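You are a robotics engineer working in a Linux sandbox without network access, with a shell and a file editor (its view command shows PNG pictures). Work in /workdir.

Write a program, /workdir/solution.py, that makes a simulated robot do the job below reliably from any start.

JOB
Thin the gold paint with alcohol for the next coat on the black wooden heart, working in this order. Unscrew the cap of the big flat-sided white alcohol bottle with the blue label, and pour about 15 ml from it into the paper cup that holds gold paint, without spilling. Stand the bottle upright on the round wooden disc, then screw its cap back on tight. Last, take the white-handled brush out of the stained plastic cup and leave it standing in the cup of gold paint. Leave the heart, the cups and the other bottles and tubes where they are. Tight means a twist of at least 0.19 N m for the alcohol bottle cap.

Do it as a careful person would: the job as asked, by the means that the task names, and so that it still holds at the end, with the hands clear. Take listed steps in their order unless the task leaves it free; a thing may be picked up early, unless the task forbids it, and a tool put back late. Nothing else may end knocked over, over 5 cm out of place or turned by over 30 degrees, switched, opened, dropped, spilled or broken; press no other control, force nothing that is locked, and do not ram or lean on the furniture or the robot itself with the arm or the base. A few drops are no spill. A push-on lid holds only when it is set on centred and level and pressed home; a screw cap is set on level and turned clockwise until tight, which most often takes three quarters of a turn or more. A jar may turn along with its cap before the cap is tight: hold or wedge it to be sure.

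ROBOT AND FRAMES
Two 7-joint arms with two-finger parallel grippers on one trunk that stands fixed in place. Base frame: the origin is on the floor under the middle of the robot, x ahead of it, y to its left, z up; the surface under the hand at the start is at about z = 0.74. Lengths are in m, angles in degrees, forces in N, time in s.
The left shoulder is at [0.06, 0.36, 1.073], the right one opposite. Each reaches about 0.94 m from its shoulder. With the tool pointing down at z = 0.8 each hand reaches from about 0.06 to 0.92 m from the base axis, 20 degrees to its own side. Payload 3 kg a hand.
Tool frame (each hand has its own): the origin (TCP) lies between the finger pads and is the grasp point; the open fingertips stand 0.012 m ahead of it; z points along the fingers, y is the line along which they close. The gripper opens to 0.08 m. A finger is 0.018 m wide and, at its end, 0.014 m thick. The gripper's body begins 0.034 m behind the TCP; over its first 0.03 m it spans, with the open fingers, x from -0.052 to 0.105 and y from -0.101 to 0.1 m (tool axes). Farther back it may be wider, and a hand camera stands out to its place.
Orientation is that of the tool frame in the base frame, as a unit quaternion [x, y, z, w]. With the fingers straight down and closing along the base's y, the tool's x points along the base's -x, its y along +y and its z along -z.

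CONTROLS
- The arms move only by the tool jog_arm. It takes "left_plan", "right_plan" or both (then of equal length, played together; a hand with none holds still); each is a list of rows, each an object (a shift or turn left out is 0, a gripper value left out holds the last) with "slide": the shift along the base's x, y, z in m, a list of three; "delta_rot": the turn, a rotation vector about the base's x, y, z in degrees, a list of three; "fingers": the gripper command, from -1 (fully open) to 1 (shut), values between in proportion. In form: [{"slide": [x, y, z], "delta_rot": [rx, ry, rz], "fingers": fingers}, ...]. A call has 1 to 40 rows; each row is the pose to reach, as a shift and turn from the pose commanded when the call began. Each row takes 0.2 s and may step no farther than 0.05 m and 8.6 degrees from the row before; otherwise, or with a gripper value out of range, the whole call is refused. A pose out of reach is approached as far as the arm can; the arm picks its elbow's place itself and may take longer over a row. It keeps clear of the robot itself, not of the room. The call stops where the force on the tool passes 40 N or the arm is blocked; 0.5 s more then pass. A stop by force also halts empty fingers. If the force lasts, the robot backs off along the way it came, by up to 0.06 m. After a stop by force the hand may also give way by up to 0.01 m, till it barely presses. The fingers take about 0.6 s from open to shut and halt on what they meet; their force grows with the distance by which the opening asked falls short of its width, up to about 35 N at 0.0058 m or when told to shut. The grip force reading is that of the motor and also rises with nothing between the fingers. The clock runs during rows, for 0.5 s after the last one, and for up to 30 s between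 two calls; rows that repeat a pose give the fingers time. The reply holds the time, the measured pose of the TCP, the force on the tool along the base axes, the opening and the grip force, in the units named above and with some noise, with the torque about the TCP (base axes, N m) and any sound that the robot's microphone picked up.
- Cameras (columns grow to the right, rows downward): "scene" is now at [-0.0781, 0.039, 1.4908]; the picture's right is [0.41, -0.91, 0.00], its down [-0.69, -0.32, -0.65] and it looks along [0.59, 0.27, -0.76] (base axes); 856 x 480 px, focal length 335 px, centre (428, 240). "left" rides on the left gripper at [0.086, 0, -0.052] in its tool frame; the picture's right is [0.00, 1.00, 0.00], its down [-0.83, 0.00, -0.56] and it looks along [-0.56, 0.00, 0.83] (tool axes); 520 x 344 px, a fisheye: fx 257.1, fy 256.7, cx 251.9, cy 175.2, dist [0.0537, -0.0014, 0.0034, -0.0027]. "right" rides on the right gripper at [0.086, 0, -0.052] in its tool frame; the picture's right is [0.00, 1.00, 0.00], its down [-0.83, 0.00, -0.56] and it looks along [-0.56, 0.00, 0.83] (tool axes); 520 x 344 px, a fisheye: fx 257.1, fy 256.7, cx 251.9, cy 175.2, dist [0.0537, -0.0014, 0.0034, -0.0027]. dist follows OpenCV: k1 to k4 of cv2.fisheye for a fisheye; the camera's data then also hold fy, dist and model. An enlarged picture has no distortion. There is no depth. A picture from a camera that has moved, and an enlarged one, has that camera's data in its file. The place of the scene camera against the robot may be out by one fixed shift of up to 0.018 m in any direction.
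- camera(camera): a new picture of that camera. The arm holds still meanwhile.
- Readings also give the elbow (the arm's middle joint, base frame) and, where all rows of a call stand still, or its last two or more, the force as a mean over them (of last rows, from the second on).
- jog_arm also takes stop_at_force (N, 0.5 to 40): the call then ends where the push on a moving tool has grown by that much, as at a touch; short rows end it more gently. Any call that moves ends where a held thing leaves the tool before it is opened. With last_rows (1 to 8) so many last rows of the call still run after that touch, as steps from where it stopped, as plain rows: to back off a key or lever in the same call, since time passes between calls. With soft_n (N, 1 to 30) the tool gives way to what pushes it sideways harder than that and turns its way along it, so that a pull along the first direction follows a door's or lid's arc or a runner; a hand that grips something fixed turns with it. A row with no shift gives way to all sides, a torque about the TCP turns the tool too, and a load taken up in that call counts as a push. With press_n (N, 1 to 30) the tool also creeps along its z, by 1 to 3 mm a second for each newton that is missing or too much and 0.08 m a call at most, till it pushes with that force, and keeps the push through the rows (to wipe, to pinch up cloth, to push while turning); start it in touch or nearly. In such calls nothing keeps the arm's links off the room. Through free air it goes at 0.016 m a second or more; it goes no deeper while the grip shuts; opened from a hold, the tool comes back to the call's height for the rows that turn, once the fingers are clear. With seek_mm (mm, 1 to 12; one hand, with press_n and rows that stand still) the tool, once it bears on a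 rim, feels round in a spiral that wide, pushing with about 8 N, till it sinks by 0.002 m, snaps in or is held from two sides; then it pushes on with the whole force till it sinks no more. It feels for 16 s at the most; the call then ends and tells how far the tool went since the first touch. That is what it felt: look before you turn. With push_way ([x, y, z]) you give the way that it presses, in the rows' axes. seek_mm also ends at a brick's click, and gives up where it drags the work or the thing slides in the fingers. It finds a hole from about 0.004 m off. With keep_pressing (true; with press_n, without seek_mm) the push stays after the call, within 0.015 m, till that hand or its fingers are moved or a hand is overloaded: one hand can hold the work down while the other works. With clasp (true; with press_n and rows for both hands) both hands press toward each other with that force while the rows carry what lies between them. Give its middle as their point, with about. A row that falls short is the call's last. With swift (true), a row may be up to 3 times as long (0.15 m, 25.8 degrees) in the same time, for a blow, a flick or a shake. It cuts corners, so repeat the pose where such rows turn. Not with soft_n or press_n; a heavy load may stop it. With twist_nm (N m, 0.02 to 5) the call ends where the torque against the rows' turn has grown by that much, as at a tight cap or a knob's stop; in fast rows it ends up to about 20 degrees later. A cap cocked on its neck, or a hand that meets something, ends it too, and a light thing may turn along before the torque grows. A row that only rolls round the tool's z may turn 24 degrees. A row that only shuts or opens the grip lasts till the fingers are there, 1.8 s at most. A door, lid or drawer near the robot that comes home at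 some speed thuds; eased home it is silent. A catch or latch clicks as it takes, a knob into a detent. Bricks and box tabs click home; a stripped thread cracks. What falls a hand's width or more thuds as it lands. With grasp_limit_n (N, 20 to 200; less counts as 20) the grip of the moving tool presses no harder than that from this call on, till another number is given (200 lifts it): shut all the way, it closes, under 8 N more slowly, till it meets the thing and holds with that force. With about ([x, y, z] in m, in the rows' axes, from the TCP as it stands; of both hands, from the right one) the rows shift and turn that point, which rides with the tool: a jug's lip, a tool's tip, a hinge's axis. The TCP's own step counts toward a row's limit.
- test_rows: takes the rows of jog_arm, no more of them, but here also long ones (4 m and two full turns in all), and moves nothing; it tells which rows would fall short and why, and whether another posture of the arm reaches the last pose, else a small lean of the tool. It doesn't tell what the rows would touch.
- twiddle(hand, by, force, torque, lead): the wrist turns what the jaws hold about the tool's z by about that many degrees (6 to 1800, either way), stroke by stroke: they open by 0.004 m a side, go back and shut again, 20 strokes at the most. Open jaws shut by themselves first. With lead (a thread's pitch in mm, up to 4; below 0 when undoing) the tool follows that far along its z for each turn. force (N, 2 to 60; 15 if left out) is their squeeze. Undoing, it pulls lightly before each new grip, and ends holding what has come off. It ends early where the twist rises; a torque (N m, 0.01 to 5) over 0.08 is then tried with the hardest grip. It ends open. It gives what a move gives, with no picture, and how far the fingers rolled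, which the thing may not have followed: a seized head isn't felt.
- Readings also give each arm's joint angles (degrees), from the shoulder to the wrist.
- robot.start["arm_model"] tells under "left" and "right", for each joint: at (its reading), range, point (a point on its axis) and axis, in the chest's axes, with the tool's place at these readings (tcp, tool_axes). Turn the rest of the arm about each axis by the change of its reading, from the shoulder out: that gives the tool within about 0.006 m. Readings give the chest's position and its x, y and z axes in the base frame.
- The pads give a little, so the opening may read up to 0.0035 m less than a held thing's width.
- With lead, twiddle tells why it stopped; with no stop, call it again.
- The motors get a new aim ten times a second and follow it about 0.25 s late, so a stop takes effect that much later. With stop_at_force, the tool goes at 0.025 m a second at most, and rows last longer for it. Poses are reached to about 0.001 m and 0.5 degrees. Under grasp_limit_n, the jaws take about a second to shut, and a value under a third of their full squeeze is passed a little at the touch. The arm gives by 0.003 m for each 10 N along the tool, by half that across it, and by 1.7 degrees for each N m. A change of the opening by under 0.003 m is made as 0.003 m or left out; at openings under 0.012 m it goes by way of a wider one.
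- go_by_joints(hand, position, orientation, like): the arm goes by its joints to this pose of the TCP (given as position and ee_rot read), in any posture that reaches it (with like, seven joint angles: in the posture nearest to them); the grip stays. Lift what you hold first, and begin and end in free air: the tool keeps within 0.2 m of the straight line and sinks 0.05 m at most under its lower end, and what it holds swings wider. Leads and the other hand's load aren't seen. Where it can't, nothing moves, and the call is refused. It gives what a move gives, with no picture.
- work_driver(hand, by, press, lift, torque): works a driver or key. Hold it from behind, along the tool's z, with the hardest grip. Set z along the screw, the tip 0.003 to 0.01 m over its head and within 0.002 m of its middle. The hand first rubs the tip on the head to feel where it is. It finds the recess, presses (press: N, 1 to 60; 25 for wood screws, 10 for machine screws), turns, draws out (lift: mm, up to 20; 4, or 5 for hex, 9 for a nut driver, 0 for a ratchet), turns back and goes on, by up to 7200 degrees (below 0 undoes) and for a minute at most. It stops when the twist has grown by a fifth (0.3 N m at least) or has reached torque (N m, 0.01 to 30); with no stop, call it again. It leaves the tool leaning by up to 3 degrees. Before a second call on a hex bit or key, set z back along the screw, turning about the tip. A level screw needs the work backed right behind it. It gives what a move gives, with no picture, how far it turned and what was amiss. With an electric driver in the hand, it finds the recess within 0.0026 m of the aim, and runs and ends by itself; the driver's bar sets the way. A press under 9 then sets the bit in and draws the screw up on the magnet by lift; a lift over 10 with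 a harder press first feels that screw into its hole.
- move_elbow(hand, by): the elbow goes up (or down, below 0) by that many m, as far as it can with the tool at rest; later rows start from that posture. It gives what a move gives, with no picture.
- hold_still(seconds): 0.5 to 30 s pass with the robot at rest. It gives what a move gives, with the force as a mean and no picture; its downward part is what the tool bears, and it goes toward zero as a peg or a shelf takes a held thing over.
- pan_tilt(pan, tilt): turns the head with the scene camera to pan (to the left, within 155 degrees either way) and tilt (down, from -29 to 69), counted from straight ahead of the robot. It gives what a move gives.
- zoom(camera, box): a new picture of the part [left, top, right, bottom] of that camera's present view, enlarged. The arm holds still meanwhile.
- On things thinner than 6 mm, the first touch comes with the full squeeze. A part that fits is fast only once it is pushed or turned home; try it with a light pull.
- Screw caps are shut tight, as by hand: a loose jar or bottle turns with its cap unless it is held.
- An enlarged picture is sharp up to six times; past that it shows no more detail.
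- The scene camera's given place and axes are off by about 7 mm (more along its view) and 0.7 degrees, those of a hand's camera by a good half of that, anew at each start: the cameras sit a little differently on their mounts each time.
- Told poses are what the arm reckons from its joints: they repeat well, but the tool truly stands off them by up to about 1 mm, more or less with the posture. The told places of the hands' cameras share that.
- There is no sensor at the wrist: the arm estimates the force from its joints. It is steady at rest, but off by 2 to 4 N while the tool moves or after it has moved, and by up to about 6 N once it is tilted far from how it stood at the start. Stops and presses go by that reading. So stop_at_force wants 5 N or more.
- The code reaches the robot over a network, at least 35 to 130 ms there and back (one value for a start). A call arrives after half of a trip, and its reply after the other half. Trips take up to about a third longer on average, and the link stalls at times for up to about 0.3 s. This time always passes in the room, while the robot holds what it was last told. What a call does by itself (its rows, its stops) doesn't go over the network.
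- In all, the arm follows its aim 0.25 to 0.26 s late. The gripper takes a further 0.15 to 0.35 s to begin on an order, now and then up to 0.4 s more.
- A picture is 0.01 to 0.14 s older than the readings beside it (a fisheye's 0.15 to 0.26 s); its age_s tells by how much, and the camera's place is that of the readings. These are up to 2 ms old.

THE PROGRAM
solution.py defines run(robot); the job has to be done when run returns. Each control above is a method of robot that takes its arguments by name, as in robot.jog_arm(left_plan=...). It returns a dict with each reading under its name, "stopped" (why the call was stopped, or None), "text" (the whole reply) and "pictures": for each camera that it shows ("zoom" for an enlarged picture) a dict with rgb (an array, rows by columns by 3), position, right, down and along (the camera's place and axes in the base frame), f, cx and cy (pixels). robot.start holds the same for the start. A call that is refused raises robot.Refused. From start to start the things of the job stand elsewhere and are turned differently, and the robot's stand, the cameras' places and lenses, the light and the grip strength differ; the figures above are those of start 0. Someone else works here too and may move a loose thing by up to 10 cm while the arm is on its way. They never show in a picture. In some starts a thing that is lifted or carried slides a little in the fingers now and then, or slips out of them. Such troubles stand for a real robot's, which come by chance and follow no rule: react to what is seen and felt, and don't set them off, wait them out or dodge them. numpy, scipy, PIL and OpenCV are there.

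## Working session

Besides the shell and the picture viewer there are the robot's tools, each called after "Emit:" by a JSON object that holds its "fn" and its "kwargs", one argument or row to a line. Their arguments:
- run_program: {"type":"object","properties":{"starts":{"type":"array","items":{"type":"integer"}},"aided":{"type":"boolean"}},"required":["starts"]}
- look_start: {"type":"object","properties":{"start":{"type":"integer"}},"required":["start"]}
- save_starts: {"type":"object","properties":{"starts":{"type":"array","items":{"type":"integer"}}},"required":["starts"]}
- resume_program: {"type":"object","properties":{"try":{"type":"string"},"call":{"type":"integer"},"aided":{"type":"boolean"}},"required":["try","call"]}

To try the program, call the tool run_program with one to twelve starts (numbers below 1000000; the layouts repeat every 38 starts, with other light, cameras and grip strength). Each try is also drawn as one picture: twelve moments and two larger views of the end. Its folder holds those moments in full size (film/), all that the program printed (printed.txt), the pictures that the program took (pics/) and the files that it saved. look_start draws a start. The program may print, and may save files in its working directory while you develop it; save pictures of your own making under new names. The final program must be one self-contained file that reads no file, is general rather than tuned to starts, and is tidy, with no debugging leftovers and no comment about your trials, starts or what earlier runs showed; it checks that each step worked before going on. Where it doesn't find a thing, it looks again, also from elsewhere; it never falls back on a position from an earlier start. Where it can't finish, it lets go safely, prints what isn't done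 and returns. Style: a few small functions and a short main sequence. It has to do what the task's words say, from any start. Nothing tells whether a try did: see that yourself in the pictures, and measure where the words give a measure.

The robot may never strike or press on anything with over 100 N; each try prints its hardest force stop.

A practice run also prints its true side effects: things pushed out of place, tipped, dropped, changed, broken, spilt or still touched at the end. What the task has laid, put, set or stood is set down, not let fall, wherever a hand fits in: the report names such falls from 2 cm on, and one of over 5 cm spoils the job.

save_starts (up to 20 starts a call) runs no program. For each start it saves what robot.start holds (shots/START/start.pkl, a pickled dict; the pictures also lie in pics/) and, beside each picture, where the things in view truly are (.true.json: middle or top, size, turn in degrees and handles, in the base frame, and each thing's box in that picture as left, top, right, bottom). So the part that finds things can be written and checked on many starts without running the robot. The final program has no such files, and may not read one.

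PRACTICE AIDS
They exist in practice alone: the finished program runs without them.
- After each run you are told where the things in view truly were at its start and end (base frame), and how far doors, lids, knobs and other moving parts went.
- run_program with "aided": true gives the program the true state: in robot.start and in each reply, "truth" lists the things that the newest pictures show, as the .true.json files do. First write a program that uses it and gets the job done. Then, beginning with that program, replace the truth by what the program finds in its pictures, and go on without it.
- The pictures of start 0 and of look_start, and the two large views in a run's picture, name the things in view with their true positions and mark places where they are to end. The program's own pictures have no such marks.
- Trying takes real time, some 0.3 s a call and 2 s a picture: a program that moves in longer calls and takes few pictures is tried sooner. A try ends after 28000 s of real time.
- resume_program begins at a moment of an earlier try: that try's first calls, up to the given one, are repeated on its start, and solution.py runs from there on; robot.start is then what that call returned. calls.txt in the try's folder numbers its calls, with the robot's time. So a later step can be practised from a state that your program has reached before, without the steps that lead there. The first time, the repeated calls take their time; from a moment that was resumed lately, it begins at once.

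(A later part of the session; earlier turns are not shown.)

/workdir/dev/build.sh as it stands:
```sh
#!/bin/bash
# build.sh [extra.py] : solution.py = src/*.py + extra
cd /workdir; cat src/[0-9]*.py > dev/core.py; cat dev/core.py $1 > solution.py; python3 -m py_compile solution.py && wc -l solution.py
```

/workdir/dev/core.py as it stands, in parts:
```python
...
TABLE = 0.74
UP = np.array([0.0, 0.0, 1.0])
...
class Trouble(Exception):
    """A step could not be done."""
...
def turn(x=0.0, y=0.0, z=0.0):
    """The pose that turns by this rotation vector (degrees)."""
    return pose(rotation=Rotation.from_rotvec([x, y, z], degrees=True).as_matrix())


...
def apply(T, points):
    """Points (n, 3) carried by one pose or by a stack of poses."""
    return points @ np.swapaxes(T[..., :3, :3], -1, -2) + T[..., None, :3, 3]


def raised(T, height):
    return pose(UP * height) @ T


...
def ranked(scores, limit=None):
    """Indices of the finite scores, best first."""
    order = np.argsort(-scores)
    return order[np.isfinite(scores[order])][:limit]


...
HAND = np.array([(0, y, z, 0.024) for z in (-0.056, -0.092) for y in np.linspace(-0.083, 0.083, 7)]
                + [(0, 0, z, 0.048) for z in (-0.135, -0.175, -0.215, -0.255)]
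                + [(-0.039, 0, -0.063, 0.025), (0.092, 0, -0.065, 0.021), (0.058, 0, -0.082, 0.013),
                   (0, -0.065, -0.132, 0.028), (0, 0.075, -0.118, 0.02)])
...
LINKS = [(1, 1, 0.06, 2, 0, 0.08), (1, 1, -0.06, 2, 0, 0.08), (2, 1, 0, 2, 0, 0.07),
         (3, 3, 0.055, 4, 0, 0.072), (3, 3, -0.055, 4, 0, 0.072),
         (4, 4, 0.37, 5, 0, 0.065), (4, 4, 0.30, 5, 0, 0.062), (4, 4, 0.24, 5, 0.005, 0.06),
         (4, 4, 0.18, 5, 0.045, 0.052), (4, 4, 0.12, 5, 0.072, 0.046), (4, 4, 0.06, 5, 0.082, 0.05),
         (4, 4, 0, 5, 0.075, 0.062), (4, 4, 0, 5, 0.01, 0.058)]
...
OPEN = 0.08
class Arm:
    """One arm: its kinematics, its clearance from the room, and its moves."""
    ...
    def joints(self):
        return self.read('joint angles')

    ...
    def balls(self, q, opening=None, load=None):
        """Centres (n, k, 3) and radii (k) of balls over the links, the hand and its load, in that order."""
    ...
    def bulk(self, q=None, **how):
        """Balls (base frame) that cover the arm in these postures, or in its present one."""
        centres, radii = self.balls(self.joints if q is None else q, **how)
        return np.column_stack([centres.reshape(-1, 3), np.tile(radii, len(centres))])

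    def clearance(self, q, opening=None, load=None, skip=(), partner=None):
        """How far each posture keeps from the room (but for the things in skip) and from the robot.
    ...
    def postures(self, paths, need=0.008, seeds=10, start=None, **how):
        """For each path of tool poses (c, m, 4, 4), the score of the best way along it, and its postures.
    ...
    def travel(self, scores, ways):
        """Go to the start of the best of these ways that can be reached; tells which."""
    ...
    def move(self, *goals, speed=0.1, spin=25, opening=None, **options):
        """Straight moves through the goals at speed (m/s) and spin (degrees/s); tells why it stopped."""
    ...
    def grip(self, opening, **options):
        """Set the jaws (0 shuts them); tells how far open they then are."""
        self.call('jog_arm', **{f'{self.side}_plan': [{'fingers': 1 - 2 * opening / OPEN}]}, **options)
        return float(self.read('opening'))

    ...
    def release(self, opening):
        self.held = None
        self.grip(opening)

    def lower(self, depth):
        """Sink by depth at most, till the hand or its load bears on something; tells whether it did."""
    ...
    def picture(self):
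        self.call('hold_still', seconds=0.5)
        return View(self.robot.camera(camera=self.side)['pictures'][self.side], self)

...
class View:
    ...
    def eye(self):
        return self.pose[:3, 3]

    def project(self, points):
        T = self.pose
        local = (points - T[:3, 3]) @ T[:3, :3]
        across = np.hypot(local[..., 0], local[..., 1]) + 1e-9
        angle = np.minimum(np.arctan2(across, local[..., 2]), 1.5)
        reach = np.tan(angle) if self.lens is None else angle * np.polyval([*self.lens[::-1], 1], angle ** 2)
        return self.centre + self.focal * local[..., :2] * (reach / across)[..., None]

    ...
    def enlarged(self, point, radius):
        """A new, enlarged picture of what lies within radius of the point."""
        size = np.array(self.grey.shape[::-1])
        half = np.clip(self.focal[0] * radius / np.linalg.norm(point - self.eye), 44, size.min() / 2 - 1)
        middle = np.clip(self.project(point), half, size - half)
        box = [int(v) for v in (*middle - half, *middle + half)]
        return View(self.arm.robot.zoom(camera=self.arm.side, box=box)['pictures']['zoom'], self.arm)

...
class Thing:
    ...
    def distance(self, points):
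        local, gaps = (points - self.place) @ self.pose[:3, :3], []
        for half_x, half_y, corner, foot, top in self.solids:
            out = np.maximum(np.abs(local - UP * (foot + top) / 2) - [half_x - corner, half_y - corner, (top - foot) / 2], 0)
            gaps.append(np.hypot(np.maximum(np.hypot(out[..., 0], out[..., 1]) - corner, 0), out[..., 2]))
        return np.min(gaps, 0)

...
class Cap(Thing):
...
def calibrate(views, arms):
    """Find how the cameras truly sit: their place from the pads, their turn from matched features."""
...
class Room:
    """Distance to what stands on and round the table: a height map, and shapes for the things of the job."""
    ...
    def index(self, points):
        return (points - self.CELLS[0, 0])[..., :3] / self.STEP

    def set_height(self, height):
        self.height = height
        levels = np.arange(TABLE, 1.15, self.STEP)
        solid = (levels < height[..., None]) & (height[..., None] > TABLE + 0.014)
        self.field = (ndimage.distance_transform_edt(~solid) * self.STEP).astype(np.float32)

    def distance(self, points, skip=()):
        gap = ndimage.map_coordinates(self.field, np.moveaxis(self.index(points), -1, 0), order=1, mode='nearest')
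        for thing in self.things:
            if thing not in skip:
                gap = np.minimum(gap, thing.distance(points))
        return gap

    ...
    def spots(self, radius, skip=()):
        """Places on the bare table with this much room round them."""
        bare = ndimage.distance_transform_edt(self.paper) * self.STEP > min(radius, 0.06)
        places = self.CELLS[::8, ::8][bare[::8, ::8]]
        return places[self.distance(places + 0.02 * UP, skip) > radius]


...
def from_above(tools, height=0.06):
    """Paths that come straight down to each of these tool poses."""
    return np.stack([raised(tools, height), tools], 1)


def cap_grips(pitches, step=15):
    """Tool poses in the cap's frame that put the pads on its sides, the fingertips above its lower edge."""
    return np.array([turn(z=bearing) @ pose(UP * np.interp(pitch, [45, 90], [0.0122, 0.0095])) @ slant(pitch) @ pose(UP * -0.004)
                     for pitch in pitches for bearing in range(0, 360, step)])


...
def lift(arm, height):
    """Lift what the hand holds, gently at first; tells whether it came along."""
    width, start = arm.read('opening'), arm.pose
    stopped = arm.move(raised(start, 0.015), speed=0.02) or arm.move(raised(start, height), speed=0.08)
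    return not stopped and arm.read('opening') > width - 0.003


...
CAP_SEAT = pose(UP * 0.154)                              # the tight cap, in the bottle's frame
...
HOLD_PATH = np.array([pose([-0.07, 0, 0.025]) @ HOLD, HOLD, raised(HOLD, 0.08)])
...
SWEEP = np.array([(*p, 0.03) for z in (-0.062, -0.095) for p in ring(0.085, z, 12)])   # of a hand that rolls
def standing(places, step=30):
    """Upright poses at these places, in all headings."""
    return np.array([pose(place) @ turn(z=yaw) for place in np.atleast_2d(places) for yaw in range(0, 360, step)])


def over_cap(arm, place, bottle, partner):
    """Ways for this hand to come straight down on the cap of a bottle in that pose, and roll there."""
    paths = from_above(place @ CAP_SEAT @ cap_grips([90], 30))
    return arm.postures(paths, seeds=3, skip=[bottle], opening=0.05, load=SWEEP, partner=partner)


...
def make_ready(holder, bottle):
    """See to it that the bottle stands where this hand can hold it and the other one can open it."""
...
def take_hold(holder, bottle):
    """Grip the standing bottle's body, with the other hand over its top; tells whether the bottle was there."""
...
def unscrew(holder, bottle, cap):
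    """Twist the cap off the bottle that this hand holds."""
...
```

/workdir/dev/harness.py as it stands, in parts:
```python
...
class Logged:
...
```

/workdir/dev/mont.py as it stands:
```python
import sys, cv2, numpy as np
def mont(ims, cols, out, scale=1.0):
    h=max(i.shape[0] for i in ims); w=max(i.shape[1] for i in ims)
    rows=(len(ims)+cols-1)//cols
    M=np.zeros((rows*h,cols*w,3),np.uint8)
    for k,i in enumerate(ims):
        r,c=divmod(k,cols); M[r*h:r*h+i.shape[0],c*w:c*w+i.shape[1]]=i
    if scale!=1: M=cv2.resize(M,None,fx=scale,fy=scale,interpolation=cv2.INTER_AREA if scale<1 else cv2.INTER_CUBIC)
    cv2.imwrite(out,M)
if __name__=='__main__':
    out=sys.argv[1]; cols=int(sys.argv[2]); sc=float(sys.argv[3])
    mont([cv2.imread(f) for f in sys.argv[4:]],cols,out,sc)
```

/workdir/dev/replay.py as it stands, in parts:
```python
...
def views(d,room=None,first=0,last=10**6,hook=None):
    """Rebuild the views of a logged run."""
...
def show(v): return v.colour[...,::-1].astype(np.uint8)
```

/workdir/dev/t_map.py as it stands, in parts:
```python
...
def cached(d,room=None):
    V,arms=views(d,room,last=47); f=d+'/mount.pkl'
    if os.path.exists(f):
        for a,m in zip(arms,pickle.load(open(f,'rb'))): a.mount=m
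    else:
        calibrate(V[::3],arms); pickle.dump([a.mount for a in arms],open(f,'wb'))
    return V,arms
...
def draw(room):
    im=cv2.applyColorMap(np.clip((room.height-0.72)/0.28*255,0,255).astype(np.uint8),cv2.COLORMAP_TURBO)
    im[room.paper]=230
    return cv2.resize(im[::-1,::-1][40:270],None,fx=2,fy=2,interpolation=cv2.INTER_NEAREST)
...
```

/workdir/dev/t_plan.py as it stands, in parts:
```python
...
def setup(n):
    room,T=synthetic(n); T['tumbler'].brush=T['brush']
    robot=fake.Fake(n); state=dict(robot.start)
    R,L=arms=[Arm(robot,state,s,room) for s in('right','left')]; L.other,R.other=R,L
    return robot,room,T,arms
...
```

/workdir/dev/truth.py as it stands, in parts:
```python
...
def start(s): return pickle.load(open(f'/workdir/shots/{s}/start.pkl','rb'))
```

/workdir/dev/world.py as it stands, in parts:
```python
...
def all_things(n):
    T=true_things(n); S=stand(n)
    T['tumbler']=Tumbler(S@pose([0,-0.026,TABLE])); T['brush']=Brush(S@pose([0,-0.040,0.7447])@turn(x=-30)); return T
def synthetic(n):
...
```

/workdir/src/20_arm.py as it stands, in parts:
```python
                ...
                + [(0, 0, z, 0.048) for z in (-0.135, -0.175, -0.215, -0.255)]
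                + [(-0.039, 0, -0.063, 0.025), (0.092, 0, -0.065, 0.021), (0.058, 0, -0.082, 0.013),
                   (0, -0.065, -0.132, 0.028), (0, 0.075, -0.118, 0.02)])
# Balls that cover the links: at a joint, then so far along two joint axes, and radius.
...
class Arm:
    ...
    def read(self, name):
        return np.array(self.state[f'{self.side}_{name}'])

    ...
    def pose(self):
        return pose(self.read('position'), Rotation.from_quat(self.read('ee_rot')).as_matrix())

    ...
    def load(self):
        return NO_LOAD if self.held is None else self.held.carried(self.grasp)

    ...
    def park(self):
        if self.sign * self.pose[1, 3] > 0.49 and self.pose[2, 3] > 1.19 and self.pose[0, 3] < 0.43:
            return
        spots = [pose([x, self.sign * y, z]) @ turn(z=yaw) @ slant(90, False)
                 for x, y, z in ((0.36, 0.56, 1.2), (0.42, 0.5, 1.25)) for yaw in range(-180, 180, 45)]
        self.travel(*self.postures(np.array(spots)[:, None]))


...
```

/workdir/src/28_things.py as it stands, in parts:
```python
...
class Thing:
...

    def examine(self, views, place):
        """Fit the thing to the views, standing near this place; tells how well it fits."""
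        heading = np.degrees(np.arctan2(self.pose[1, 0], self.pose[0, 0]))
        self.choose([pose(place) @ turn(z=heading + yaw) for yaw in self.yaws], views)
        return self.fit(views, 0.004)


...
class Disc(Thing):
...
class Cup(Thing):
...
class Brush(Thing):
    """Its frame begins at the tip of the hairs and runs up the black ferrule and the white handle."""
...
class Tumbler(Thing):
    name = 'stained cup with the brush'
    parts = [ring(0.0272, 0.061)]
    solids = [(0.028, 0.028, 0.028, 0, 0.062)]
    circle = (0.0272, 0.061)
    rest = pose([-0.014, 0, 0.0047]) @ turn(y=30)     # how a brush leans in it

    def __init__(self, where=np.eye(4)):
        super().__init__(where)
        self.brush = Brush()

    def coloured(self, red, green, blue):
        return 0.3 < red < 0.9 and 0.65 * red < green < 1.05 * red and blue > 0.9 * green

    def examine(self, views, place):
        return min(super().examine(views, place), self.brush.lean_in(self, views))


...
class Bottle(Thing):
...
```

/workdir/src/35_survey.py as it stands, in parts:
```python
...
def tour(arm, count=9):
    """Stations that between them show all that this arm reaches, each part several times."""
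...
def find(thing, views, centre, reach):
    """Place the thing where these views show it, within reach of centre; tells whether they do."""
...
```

Emit:
{"fn": "run_program", "kwargs": {
  "starts": [13]
}}

```text
start 13: the program ran to its end; ended at 21 s after 20 calls; force stops 0; side effects: none; picture: runs/013_start13/film.png
truly, at the start (base frame, m): alcohol bottle middle [0.93, 0.114, 0.823], turned 92.0 degrees; gold paint cup middle [0.499, 0.133, 0.768], turned 99.0 degrees; round blank middle [0.35, -0.15, 0.743], turned -14.0 degrees; art brush middle [0.822, 0.133, 0.814], turned 179.0 degrees; gold paint flip lid middle [0.532, -0.154, 0.836], turned to -0.0 degrees (shut 0.0, open 150.0); pearl paint flip lid middle [0.557, -0.098, 0.836], turned to -0.0 degrees (shut 0.0, open 150.0); gold paint cap middle [0.532, -0.154, 0.824], turned -1.0 degrees; pearl paint cap middle [0.557, -0.098, 0.824], turned -5.0 degrees; gold paint bottle middle [0.532, -0.154, 0.784], turned -1.0 degrees; pearl paint bottle middle [0.557, -0.098, 0.784], turned -5.0 degrees; texture paste tube middle [0.68, 0.189, 0.837], turned 169.0 degrees; red paint tube middle [0.623, 0.16, 0.83], turned 173.0 degrees; red stir stick middle [0.577, 0.046, 0.791], turned -20.0 degrees; portion cup middle [0.694, -0.17, 0.766], turned 161.0 degrees; tote lid middle [0.525, 0.645, 0.886], turned -90.0 degrees; portion cup middle [0.691, -0.299, 0.766], turned 157.0 degrees
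truly, at the end (base frame, m): alcohol bottle middle [0.93, 0.114, 0.823], turned 92.0 degrees; gold paint cup middle [0.499, 0.133, 0.768], turned 99.0 degrees; round blank middle [0.35, -0.15, 0.743], turned -14.0 degrees; art brush middle [0.822, 0.133, 0.814], turned 179.0 degrees; red paint tube middle [0.623, 0.16, 0.83], turned 173.0 degrees; texture paste tube middle [0.68, 0.189, 0.837], turned 169.0 degrees; red stir stick middle [0.577, 0.046, 0.791], turned -20.0 degrees; red paint cup middle [0.585, 0.061, 0.768], turned -6.0 degrees; pearl paint flip lid middle [0.557, -0.098, 0.836], turned to -0.0 degrees (shut 0.0, open 150.0); pearl paint cap middle [0.557, -0.098, 0.824], turned -5.0 degrees; tube cap middle [0.623, 0.16, 0.751], turned 173.0 degrees; gold paint flip lid middle [0.532, -0.154, 0.836], turned to -0.0 degrees (shut 0.0, open 150.0); gold paint cap middle [0.532, -0.154, 0.824], turned -1.0 degrees; silver stir stick middle [0.732, 0.104, 0.791], turned 87.0 degrees; tube cap middle [0.68, 0.189, 0.754], turned 169.0 degrees; silver paint cup middle [0.714, 0.105, 0.768], turned -14.0 degrees
truly, parts that move: gold paint flip lid turns from 0 (shut) to 150 (open) degrees: -0 at the start, -0 to -0 on the way, -0 at the end; pearl paint flip lid turns from 0 (shut) to 150 (open) degrees: -0 at the start, -0 to -0 on the way, -0 at the end
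```

```bash
cd /workdir/dev; cat > t_h.py <<'E'
from replay import *; from core import *; from mont import mont
V,(L,R)=views('../runs/013_start13'); ims=[]
for v in V[1::2]:
    L.state.update(v.state); im=show(v).copy(); T=L.pose
    for *c,r in HAND:
        p=apply(T,np.array([c]))[0]; u=v.project(p); rr=v.focal[0]*r/np.linalg.norm(p-v.eye); cv2.circle(im,tuple(u.astype(int)),int(rr),(0,200,0),1,cv2.LINE_AA)
    for x in np.arange(-0.06,0.111,0.01):
        for z in np.arange(-0.15,0.011,0.01):
            if v is V[1]: cv2.circle(im,tuple(v.project(apply(T,np.array([[x,0,z]]))[0]).astype(int)),2 if abs(x)<1e-6 or abs(z)<1e-6 else 1,(0,0,255),-1)
    ims+= [show(v),im]
mont(ims[::2]+ims[1::2],3,'m0.png')
E
python3 t_h.py
```

```text
(no output)
```

View /workdir/dev/m0.png

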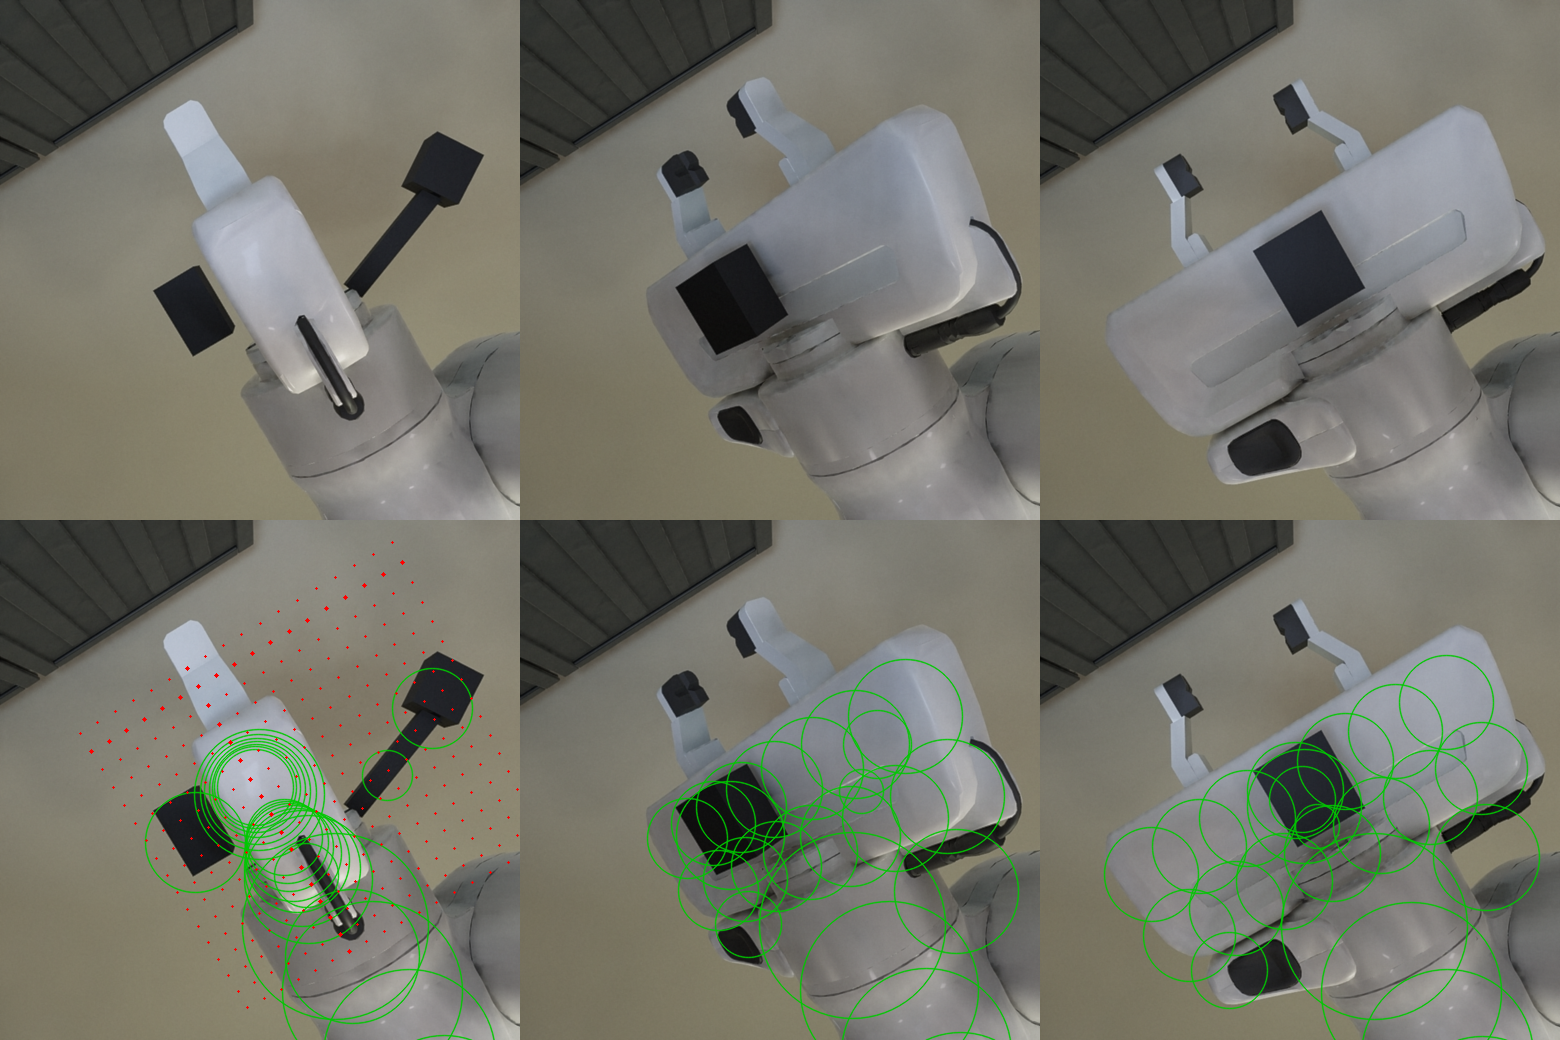

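```bash
cd /workdir; python3 - <<'E'
s=open('src/20_arm.py').read()
s=s.replace('''                + [(-0.039, 0, -0.063, 0.025), (0.092, 0, -0.065, 0.021), (0.058, 0, -0.082, 0.013),
                   (0, -0.065, -0.132, 0.028), (0, 0.075, -0.118, 0.02)])''','''                + [(-0.039, y, z, 0.018) for y in (-0.0105, 0.0105) for z in (-0.0525, -0.0735)]
                + [(0.092, 0, -0.065, 0.021), (0.058, 0, -0.082, 0.013), (0, -0.065, -0.132, 0.028), (0, 0.075, -0.118, 0.02)])''')
open('src/20_arm.py','w').write(s)
s=open('src/35_survey.py').read()
s+='''

def survey(arms, things):
    """Look the table over with both hand cameras; find the things and map the rest."""
    stations, missing = [], things
    for _ in range(2):
        fresh = []
        for arm in arms:
            arm.other.park()
            fresh += tour(arm)
        stations += fresh
        calibrate([views[0] for views in fresh], arms)
        views = [view for views in fresh for view in views[:2]]
        missing = [thing for thing in missing if not find(thing, views, np.array([0.62, 0, 0]), 0.64)]
        if not missing:
            return arms[0].room.survey(stations)
    raise Trouble(f'the {missing[0].name} is nowhere to be seen')
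'''
open('src/35_survey.py','w').write(s)
s=open('src/28_things.py').read()
s=s.replace('''    def examine(self, views, place):
        return min(super()''','''    def examine(self, views, place):
        return min(super()''')
s=s.replace('''    rest = pose([-0.014, 0, 0.0047]) @ turn(y=30)     # how a brush leans in it

    def __init__(self, where=np.eye(4)):
        super().__init__(where)
        self.brush = Brush()
''','''    rest = pose([-0.014, 0, 0.0047]) @ turn(y=30)     # how a brush leans in it

    def __init__(self, brush):
        super().__init__()
        self.brush = brush
''')
open('src/28_things.py','w').write(s)
E
dev/build.sh; cd dev; sed -i "s/T\['tumbler'\]=Tumbler(S@pose(\[0,-0.026,TABLE\])); T\['brush'\]=Brush(S@pose(\[0,-0.040,0.7447\])@turn(x=-30)); return T/T['brush']=Brush(S@pose([0,-0.040,0.7447])@turn(x=-30)); T['tumbler']=Tumbler(T['brush']); T['tumbler'].pose=S@pose([0,-0.026,TABLE]); return T/" world.py
cat > mkcache.py <<'E'
from world import *
os.makedirs('cache',exist_ok=True)
for d in sys.argv[1:]:
    V,arms=cached(d); n=int(d.split('start')[-1]); b=Brush(); things=[Bottle(),Cup(),Disc(),Tumbler(b)]
    ok=[find(t,V[::3]+V[1::3],np.array([0.62,0,0]),0.64) for t in things]
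    room=Room(); room.things=things+[b]; room.survey([V[i:i+3] for i in range(0,len(V),3)])
    st=json.loads(open(d+'/log.jsonl').readline())['r']
    key=json.load(open(d+'/pics/000_left.json'))['position']
    pickle.dump(dict(key=key,n=n,mounts={a.side:a.mount for a in arms},poses={type(t).__name__:t.pose for t in room.things},points=room.points.astype(np.float32),white=room.white,paper=room.paper,known=room.known,height=room.height),open(f'cache/{n}.pkl','wb'))
    print(d,ok,key,len(room.points),flush=True); cv2.imwrite(f'cache/{n}.png',draw(room))
E
export OMP_NUM_THREADS=1; (python3 mkcache.py ../runs/012_start{38,41,43,46,47,51} > /tmp/a.txt 2>&1 &  python3 mkcache.py ../runs/012_start{55,61,64,69,74,75} > /tmp/b.txt 2>&1; wait); cat /tmp/a.txt /tmp/b.txt; python3 mont.py m0.png 3 0.8 cache/{51,41,61,69,74,38}.png
```

```text
1093 solution.py
../runs/012_start38 [np.True_, np.True_, np.True_, np.True_] [0.2934, 0.3897, 1.1105] 438545
../runs/012_start41 [np.True_, np.True_, np.True_, np.True_] [0.4898, -0.0003, 1.1329] 371697
../runs/012_start43 [np.True_, np.True_, np.True_, np.True_] [0.4319, 0.3062, 1.1241] 391813
../runs/012_start46 [np.True_, np.True_, np.True_, np.True_] [0.397, 0.4021, 1.0953] 389856
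../runs/012_start47 [np.True_, np.True_, np.True_, np.True_] [0.4286, 0.3519, 1.0895] 363468
../runs/012_start51 [np.True_, np.True_, np.True_, np.True_] [0.3743, 0.301, 1.0939] 402912
../runs/012_start55 [np.True_, np.True_, np.True_, np.True_] [0.3994, -0.0136, 1.1834] 459895
../runs/012_start61 [np.True_, np.True_, np.True_, np.True_] [0.476, 0.3438, 1.1688] 356327
../runs/012_start64 [np.True_, np.True_, np.True_, np.True_] [0.3223, -0.0415, 1.1375] 410466
../runs/012_start69 [np.True_, np.True_, np.True_, np.True_] [0.3955, 0.2906, 1.1277] 346543
../runs/012_start74 [np.True_, np.True_, np.True_, np.True_] [0.3206, -0.0453, 1.1582] 337325
../runs/012_start75 [np.True_, np.True_, np.True_, np.True_] [0.3217, -0.0515, 1.1506] 449816
```

View /workdir/dev/m0.png

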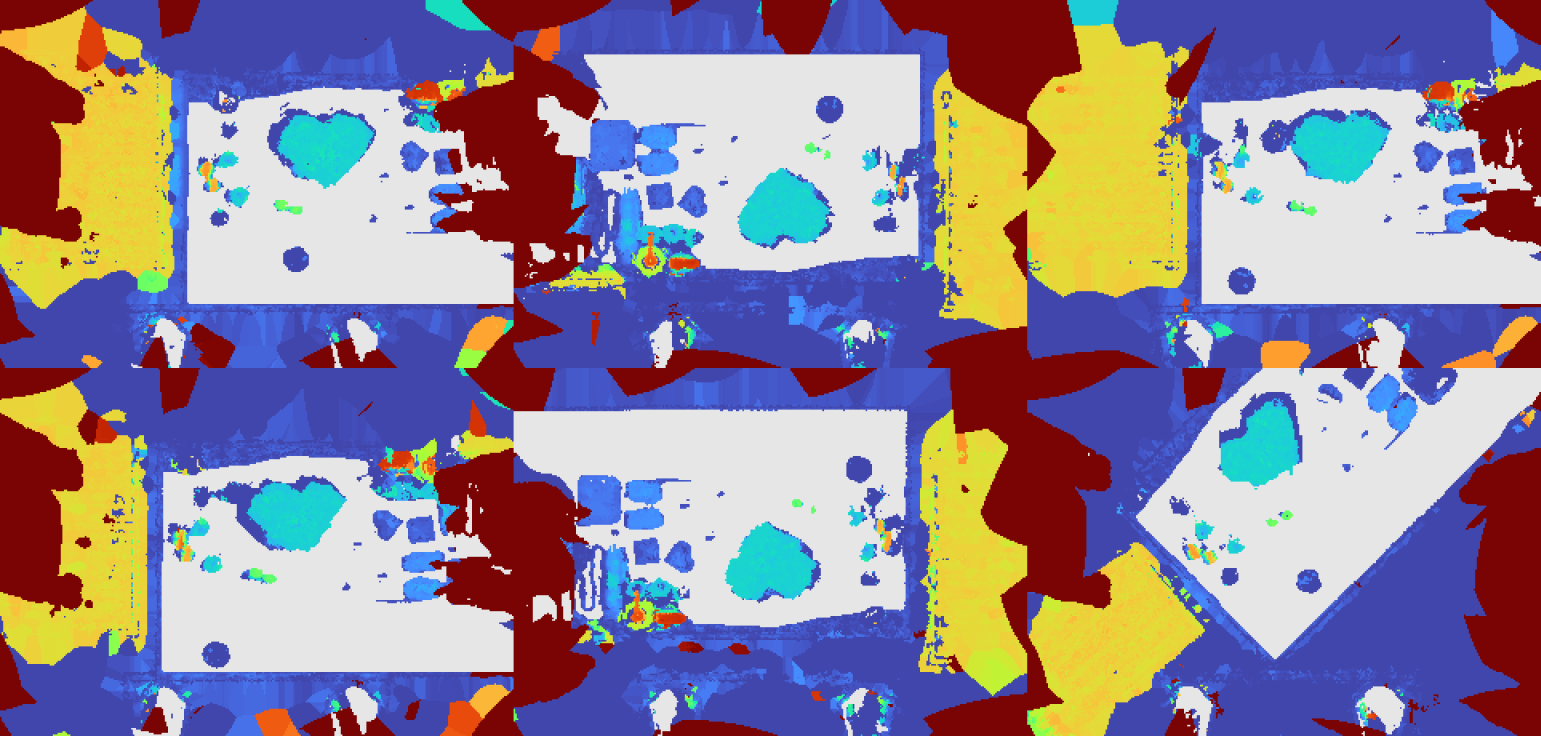

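```bash
cd /workdir; cat > dev/x_common.py <<'E'


import sys,time,pickle,glob; sys.path.insert(0,'/workdir/dev'); from harness import Logged
np.set_printoptions(precision=4,suppress=True,linewidth=160)
def load_survey(arms,things,key):
    for f in glob.glob('/workdir/dev/cache/*.pkl'):
        c=pickle.load(open(f,'rb'))
        if np.abs(np.array(c['key'])-key).max()<0.0003: break
    else: return False
    room=arms[0].room
    for a in arms: a.mount=c['mounts'][a.side]
    for t in room.things:
        if type(t).__name__ in c['poses']: t.pose=c['poses'][type(t).__name__]
    room.points,room.white,room.paper,room.known=c['points'].astype(float),c['white'],c['paper'],c['known']; room.set_height(c['height'])
    return True
def tell(arm,tag=''):
    print(f"  {tag} t={arm.state['clock']} {arm.side} p={arm.pose[:3,3]} q={arm.joints.round()} F={arm.read('wrist_force')} T={arm.read('ft_torque')} open={arm.read('opening')}",flush=True)
def truths(robot,*names):
    for k,t in robot.truth.items():
        if any(n in k for n in names): print('   truth',{a:b for a,b in t.items() if a not in('box','size')})
def stash(name,arms,things):
    pickle.dump(dict(model=arms[0].state['arm_model'],key=arms[0].state['key'],things=[dict(vars(t),brush=None) for t in things],held=[(None if a.held is None else things.index(a.held),a.grasp) for a in arms]),open(f'/workdir/dev/cache/{name}.stash','wb'))
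def begin(robot,name=None):
    robot=Logged(robot); state=dict(robot.start); room=Room(); st=None
    if name: st=pickle.load(open(f'/workdir/dev/cache/{name}.stash','rb')); state['arm_model']=st['model']; state['key']=st['key']
    else: state['key']=robot.start['pictures']['left']['position']
    R,L=arms=[Arm(robot,state,s,room) for s in('right','left')]; L.other,R.other=R,L
    brush=Brush(); things=[Bottle(),Cup(),Disc(),Tumbler(brush),brush,Cap()]; room.things=things[:5]
    assert load_survey(arms,things,state['key'])
    if st:
        for t,v in zip(things,st['things']): vars(t).update({a:b for a,b in v.items() if a!='brush'})
        for a,(i,g) in zip(arms,st['held']): a.held=None if i is None else things[i]; a.grasp=g
    return robot,arms,things
E
cat > dev/x_1.py <<'E'
def run(robot):
    robot,arms,things=begin(robot); R,L=arms; bottle,cup,disc,tumbler,brush,cap=things
    R.park(); L.park()
    make_ready(L,bottle); tell(L,'ready'); print(bottle.place)
    R.grip(0.05)
    assert take_hold(L,bottle); tell(L,'held'); print(bottle.place); truths(robot,'alcohol')
    unscrew(L,bottle,cap); tell(R,'off')
    R.picture(); truths(robot,'alcohol')
    R.park()
    print('lift',lift(L,0.08)); bottle.floor=TABLE+0.006
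    places=standing(disc.place+0.006*UP,15); paths=from_above(places@np.linalg.inv(L.grasp))
    i=L.travel(*L.postures(paths,skip=[disc])); L.move(raised(paths[i,1],0.02),speed=0.06); print('lower',L.lower(0.03)); tell(L,'down'); print(bottle.place)
    L.release(OPEN); bottle.pose=places[i]; L.move(bottle.pose@HOLD_PATH[0],speed=0.06); L.park()
    paths=from_above(bottle.pose@CAP_SEAT@standing([0,0,0.005])@np.linalg.inv(R.grasp),0.05)
    paths=np.concatenate([paths]+[bottle.pose@turn(z=-a)@np.linalg.inv(bottle.pose)@paths[:,1:] for a in(30,60,90,120)],1)
    i=R.travel(*R.postures(paths,skip=[bottle])); tell(R,'over'); v=R.picture(); v.enlarged(R.pose[:3,3]-0.02*UP,0.045); truths(robot,'alcohol','blank')
    stash('a51',arms,things)
E
cat dev/x_common.py dev/x_1.py > /tmp/x.py; dev/build.sh /tmp/x.py
```

```text
1143 solution.py
```

Emit:
{"fn": "run_program", "kwargs": {
  "starts": [51],
  "aided": true
}}

```text
start 51: the program crashed; ended at 195 s after 126 calls; force stops 0; side effects: none; picture: runs/014_start51/film.png
truly, at the start (base frame, m): alcohol bottle middle [0.93, 0.114, 0.823], turned 92.0 degrees; gold paint cup middle [0.499, 0.133, 0.768], turned 99.0 degrees; round blank middle [0.35, -0.15, 0.743], turned -14.0 degrees; art brush middle [0.822, 0.133, 0.814], turned 179.0 degrees; gold paint flip lid middle [0.532, -0.154, 0.836], turned to -0.0 degrees (shut 0.0, open 150.0); pearl paint flip lid middle [0.557, -0.098, 0.836], turned to -0.0 degrees (shut 0.0, open 150.0); gold paint cap middle [0.532, -0.154, 0.824], turned -1.0 degrees; pearl paint cap middle [0.557, -0.098, 0.824], turned -5.0 degrees; gold paint bottle middle [0.532, -0.154, 0.784], turned -1.0 degrees; pearl paint bottle middle [0.557, -0.098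, 0.784], turned -5.0 degrees; red paint tube middle [0.623, 0.16, 0.83], turned 173.0 degrees; texture paste tube middle [0.68, 0.189, 0.837], turned 169.0 degrees; red stir stick middle [0.577, 0.046, 0.791], turned -20.0 degrees; portion cup middle [0.694, -0.17, 0.766], turned 161.0 degrees; tube cap middle [0.623, 0.16, 0.751], turned 173.0 degrees; red paint cup middle [0.585, 0.061, 0.768], turned -6.0 degrees
truly, at the end (base frame, m): alcohol bottle middle [0.409, -0.383, 0.823], turned 89.0 degrees; gold paint cup middle [0.499, 0.133, 0.768], turned 99.0 degrees; round blank middle [0.35, -0.15, 0.743], turned -14.0 degrees; art brush middle [0.822, 0.133, 0.814], turned 179.0 degrees; alcohol bottle cap middle [0.409, -0.383, 0.902], turned 89.0 degrees; tote lid middle [0.525, 0.645, 0.886], turned -90.0 degrees
truly, parts that move: gold paint flip lid turns from 0 (shut) to 150 (open) degrees: -0 at the start, -0 to -0 on the way, -0 at the end; pearl paint flip lid turns from 0 (shut) to 150 (open) degrees: -0 at the start, -0 to -0 on the way, -0 at the end; box lid turns from 0 (shut) to 170 (open) degrees: -0 at the start, -0 to -0 on the way, -0 at the end
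  stopped: jog_arm stopped in row 14 (left hand): the force on the tool changed by as much as was asked; the commanded pose now lies on the row's line, as far along as t
  stopped: jog_arm stopped in row 5 (left hand): the force on the tool changed by as much as was asked; the commanded pose now lies on the row's line, as far along as th
  stopped: jog_arm stopped in row 12 (right hand): the force on the tool changed by as much as was asked; the commanded pose now lies on the row's line, as far along as 
  stopped: jog_arm stopped in row 3 (right hand): the force on the tool changed by as much as was asked; the commanded pose now lies on the row's line, as far along as t
  stopped: jog_arm stopped in row 12 (right hand): the force on the tool changed by as much as was asked; the commanded pose now lies on the row's line, as far along as 
  stopped: jog_arm stopped in row 3 (right hand): the force on the tool changed by as much as was asked; the commanded pose now lies on the row's line, as far along as t
  stopped: jog_arm stopped in row 12 (right hand): the force on the tool changed by as much as was asked; the commanded pose now lies on the row's line, as far along as 
  stopped: jog_arm stopped in row 3 (right hand): the force on the tool changed by as much as was asked; the commanded pose now lies on the row's line, as far along as t
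  stopped: jog_arm stopped in row 14 (right hand): the force on the tool changed by as much as was asked; the commanded pose now lies on the row's line, as far along as 
  stopped: jog_arm stopped in row 2 (right hand): the force on the tool changed by as much as was asked; the commanded pose now lies on the row's line, as far along as t
Traceback (most recent call last):
  File "solution.py", line 1130, in run
    make_ready(L,bottle); tell(L,'ready'); print(bottle.place)
    ~~~~~~~~~~^^^^^^^^^^
  File "solution.py", line 1058, in make_ready
    raise Trouble('the bottle does not get to a place where it can be opened')
<run_path>.Trouble: the bottle does not get to a place where it can be opened
```

```bash
cd /workdir/dev; cat >> t_plan.py <<'E'
def setup2(n):
    """cached real map"""
    robot,room,T,arms=setup(n%38); c=pickle.load(open(f'/workdir/dev/cache/{n}.pkl','rb'))
    room.points,room.white,room.paper,room.known=c['points'].astype(float),c['white'],c['paper'],c['known']; room.set_height(c['height'])
    return robot,room,T,arms
E
cat > t_p4.py <<'E'
from t_plan import *
robot,room,T,arms=setup2(51); b=T['bottle']; R,L=arms
for a in arms: a.park()
t=time.time(); places=standing(room.spots(0.09,[b])); print(len(places))
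s,w=L.postures(places[:,None]@HOLD_PATH,seeds=5,skip=[b]); print(time.time()-t,np.isfinite(s).sum())
for i in ranked(s,30):
    o=over_cap(R,places[i],b,L.bulk(w[i,:2]))[0]
    print(places[i][:2,3],np.degrees(np.arctan2(places[i][1,0],places[i][0,0])).round(),s[i].round(2),o.max().round(2),np.isfinite(o).sum(), L.clearance(w[i],skip=[b]))
print(time.time()-t)
E
python3 t_p4.py
```

```text
504
0.298443078994751 30
[0.312 0.096] 120.0 0.76 -inf 0 [0.0357 0.012  0.092 ]
[ 0.312 -0.336] -150.0 0.76 -inf 0 [0.0327 0.012  0.082 ]
[ 0.408 -0.384] -120.0 0.75 -inf 0 [0.0219 0.012  0.0848]
[ 0.36  -0.336] -120.0 0.75 0.48 1 [0.0275 0.012  0.0498]
[ 0.36  -0.384] -120.0 0.74 0.38 3 [0.0356 0.012  0.092 ]
[ 0.312 -0.384] -120.0 0.74 -inf 0 [0.037 0.012 0.092]
[0.36  0.096] 120.0 0.74 -inf 0 [0.0356 0.012  0.0605]
[ 0.408 -0.432] -120.0 0.74 0.54 1 [0.035  0.012  0.0843]
[ 0.312 -0.432] -120.0 0.74 -inf 0 [0.037 0.012 0.092]
[ 0.36  -0.432] -120.0 0.73 0.43 1 [0.037  0.012  0.0747]
[ 0.264 -0.432] -120.0 0.73 -inf 0 [0.037  0.012  0.0497]
[ 0.312 -0.48 ] -120.0 0.73 -inf 0 [0.037  0.012  0.0775]
[ 0.264 -0.48 ] -120.0 0.72 -inf 0 [0.037  0.012  0.0465]
[0.36  0.096] 90.0 0.7 -inf 0 [0.0158 0.012  0.0672]
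[ 0.36  -0.384] -90.0 0.7 0.47 2 [0.0163 0.012  0.0592]
[0.264 0.   ] 90.0 0.7 -inf 0 [0.0345 0.012  0.0496]
[ 0.312 -0.384] -150.0 0.68 -inf 0 [0.01   0.012  0.0795]
[ 0.312 -0.336] -120.0 0.63 -inf 0 [0.0219 0.0089 0.0398]
[0.36  0.096] 60.0 0.63 -inf 0 [0.037 0.012 0.047]
[0.312 0.048] 120.0 0.62 -inf 0 [0.0253 0.0089 0.0748]
[0.36  0.048] 60.0 0.58 -inf 0 [0.035  0.012  0.0586]
[0.264 0.   ] -120.0 0.57 0.4 1 [0.0187 0.012  0.067 ]
[0.36  0.144] 60.0 0.55 -inf 0 [0.037 0.012 0.036]
[ 0.36 -0.48] -120.0 0.51 -inf 0 [0.037 0.012 0.088]
[ 0.312 -0.48 ] -90.0 0.41 -inf 0 [0.0326 0.012  0.0459]
[ 0.408 -0.48 ] -60.0 0.36 0.75 1 [0.037 0.012 0.092]
[0.312 0.192] 60.0 0.35 -inf 0 [0.0365 0.012  0.0525]
[ 0.456 -0.336] -90.0 0.35 0.57 1 [0.0181 0.012  0.059 ]
[ 0.312 -0.384] -90.0 0.25 -inf 0 [0.0163 0.012  0.0529]
[ 0.264 -0.528] -120.0 0.22 -inf 0 [0.037  0.0121 0.0565]
0.8466908931732178
```

```bash
cd /workdir/dev; cat > t_p4.py <<'E'
from t_plan import *
robot,room,T,arms=setup2(51); b=T['bottle']; R,L=arms
for a in arms: a.park()
for H in (L,R):
  t=time.time(); places=standing(room.spots(0.09,[b])); print(len(places))
  s,w=H.postures(places[:,None]@HOLD_PATH,seeds=30,skip=[b]); print(time.time()-t,np.isfinite(s).sum())
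  O=H.other
  for i in ranked(s,120)[::8]:
    paths=from_above(places[i]@CAP_SEAT@cap_grips([90],30)); o,ow=O.postures(paths,need=-1,seeds=5,skip=[b],opening=0.05,load=SWEEP,partner=H.bulk(w[i,:2]))
    j=o.argmax(); c,r=O.balls(ow[j,1],0.05,SWEEP); B=H.bulk(w[i,1]); D=np.linalg.norm(c[0][:,None]-B[:,:3],axis=2)-r[:,None]-B[:,3]; k=np.unravel_index(D.argmin(),D.shape)
    print(places[i][:2,3],np.degrees(np.arctan2(places[i][1,0],places[i][0,0])).round(),s[i].round(2),w[i,1].round(),o.max().round(2),D.min().round(3),k,(room.distance(c[0],[b])-r)[2:].min().round(3))
print(len(LINKS),len(HAND))
E
python3 t_p4.py | sed 's/np.int64//g'
```

```text
504
1.6873846054077148 59
[0.312 0.192] 120.0 0.79 [   2.   42.   43.  122.  -31.  102. -168.] -1.5 -0.016 ((30), (7)) -0.023
[ 0.312 -0.336] -150.0 0.76 [  35.   67.   31.   70.   42.   67. -123.] -inf -0.011 ((5), (30)) 0.076
[ 0.36  -0.384] -120.0 0.75 [  26.   70.   48.   81.   48.   30. -121.] 0.48 0.019 ((41), (33)) 0.035
[ 0.264 -0.432] -120.0 0.73 [  72.   57.   -7.   78.  105.   52. -131.] -inf 0.111 ((48), (12)) 0.062
[0.36  0.096] 60.0 0.72 [   5.   60.   65.  125.  -78.  122. -182.] -2.95 -0.093 ((29), (7)) 0.014
[ 0.36 -0.48] -90.0 0.68 [  70.   68.    0.   57.  121.   22. -131.] 0.55 0.019 ((41), (33)) 0.078
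[0.312 0.144] 30.0 0.62 [  20.   26.   51.  154.  -83.   89. -186.] -2.16 -0.05 ((12), (8)) 0.006
[ 0.264 -0.432] -150.0 0.4 [  49.   87.   41.   34.   28.   71. -107.] -inf 0.113 ((41), (33)) 0.068
504
1.8189384937286377 31
[ 0.36  -0.432] -90.0 0.5 [ 115.  -79. -105.  154. -101.  142. -182.] -inf -0.022 ((48), (12)) 0.078
[ 0.36  -0.528] -120.0 0.37 [ -78.   82.   76.  139.  -94.  143. -179.] -inf -0.065 ((49), (11)) 0.049
[ 0.36  -0.624] -120.0 0.27 [ -93.   84.   76.  142. -114.  143. -197.] -inf -0.041 ((50), (11)) 0.025
[ 0.264 -0.624] -120.0 0.2 [  71.  -85. -107.  158. -120.  145. -197.] -inf -0.067 ((51), (12)) -0.02
13 26
```

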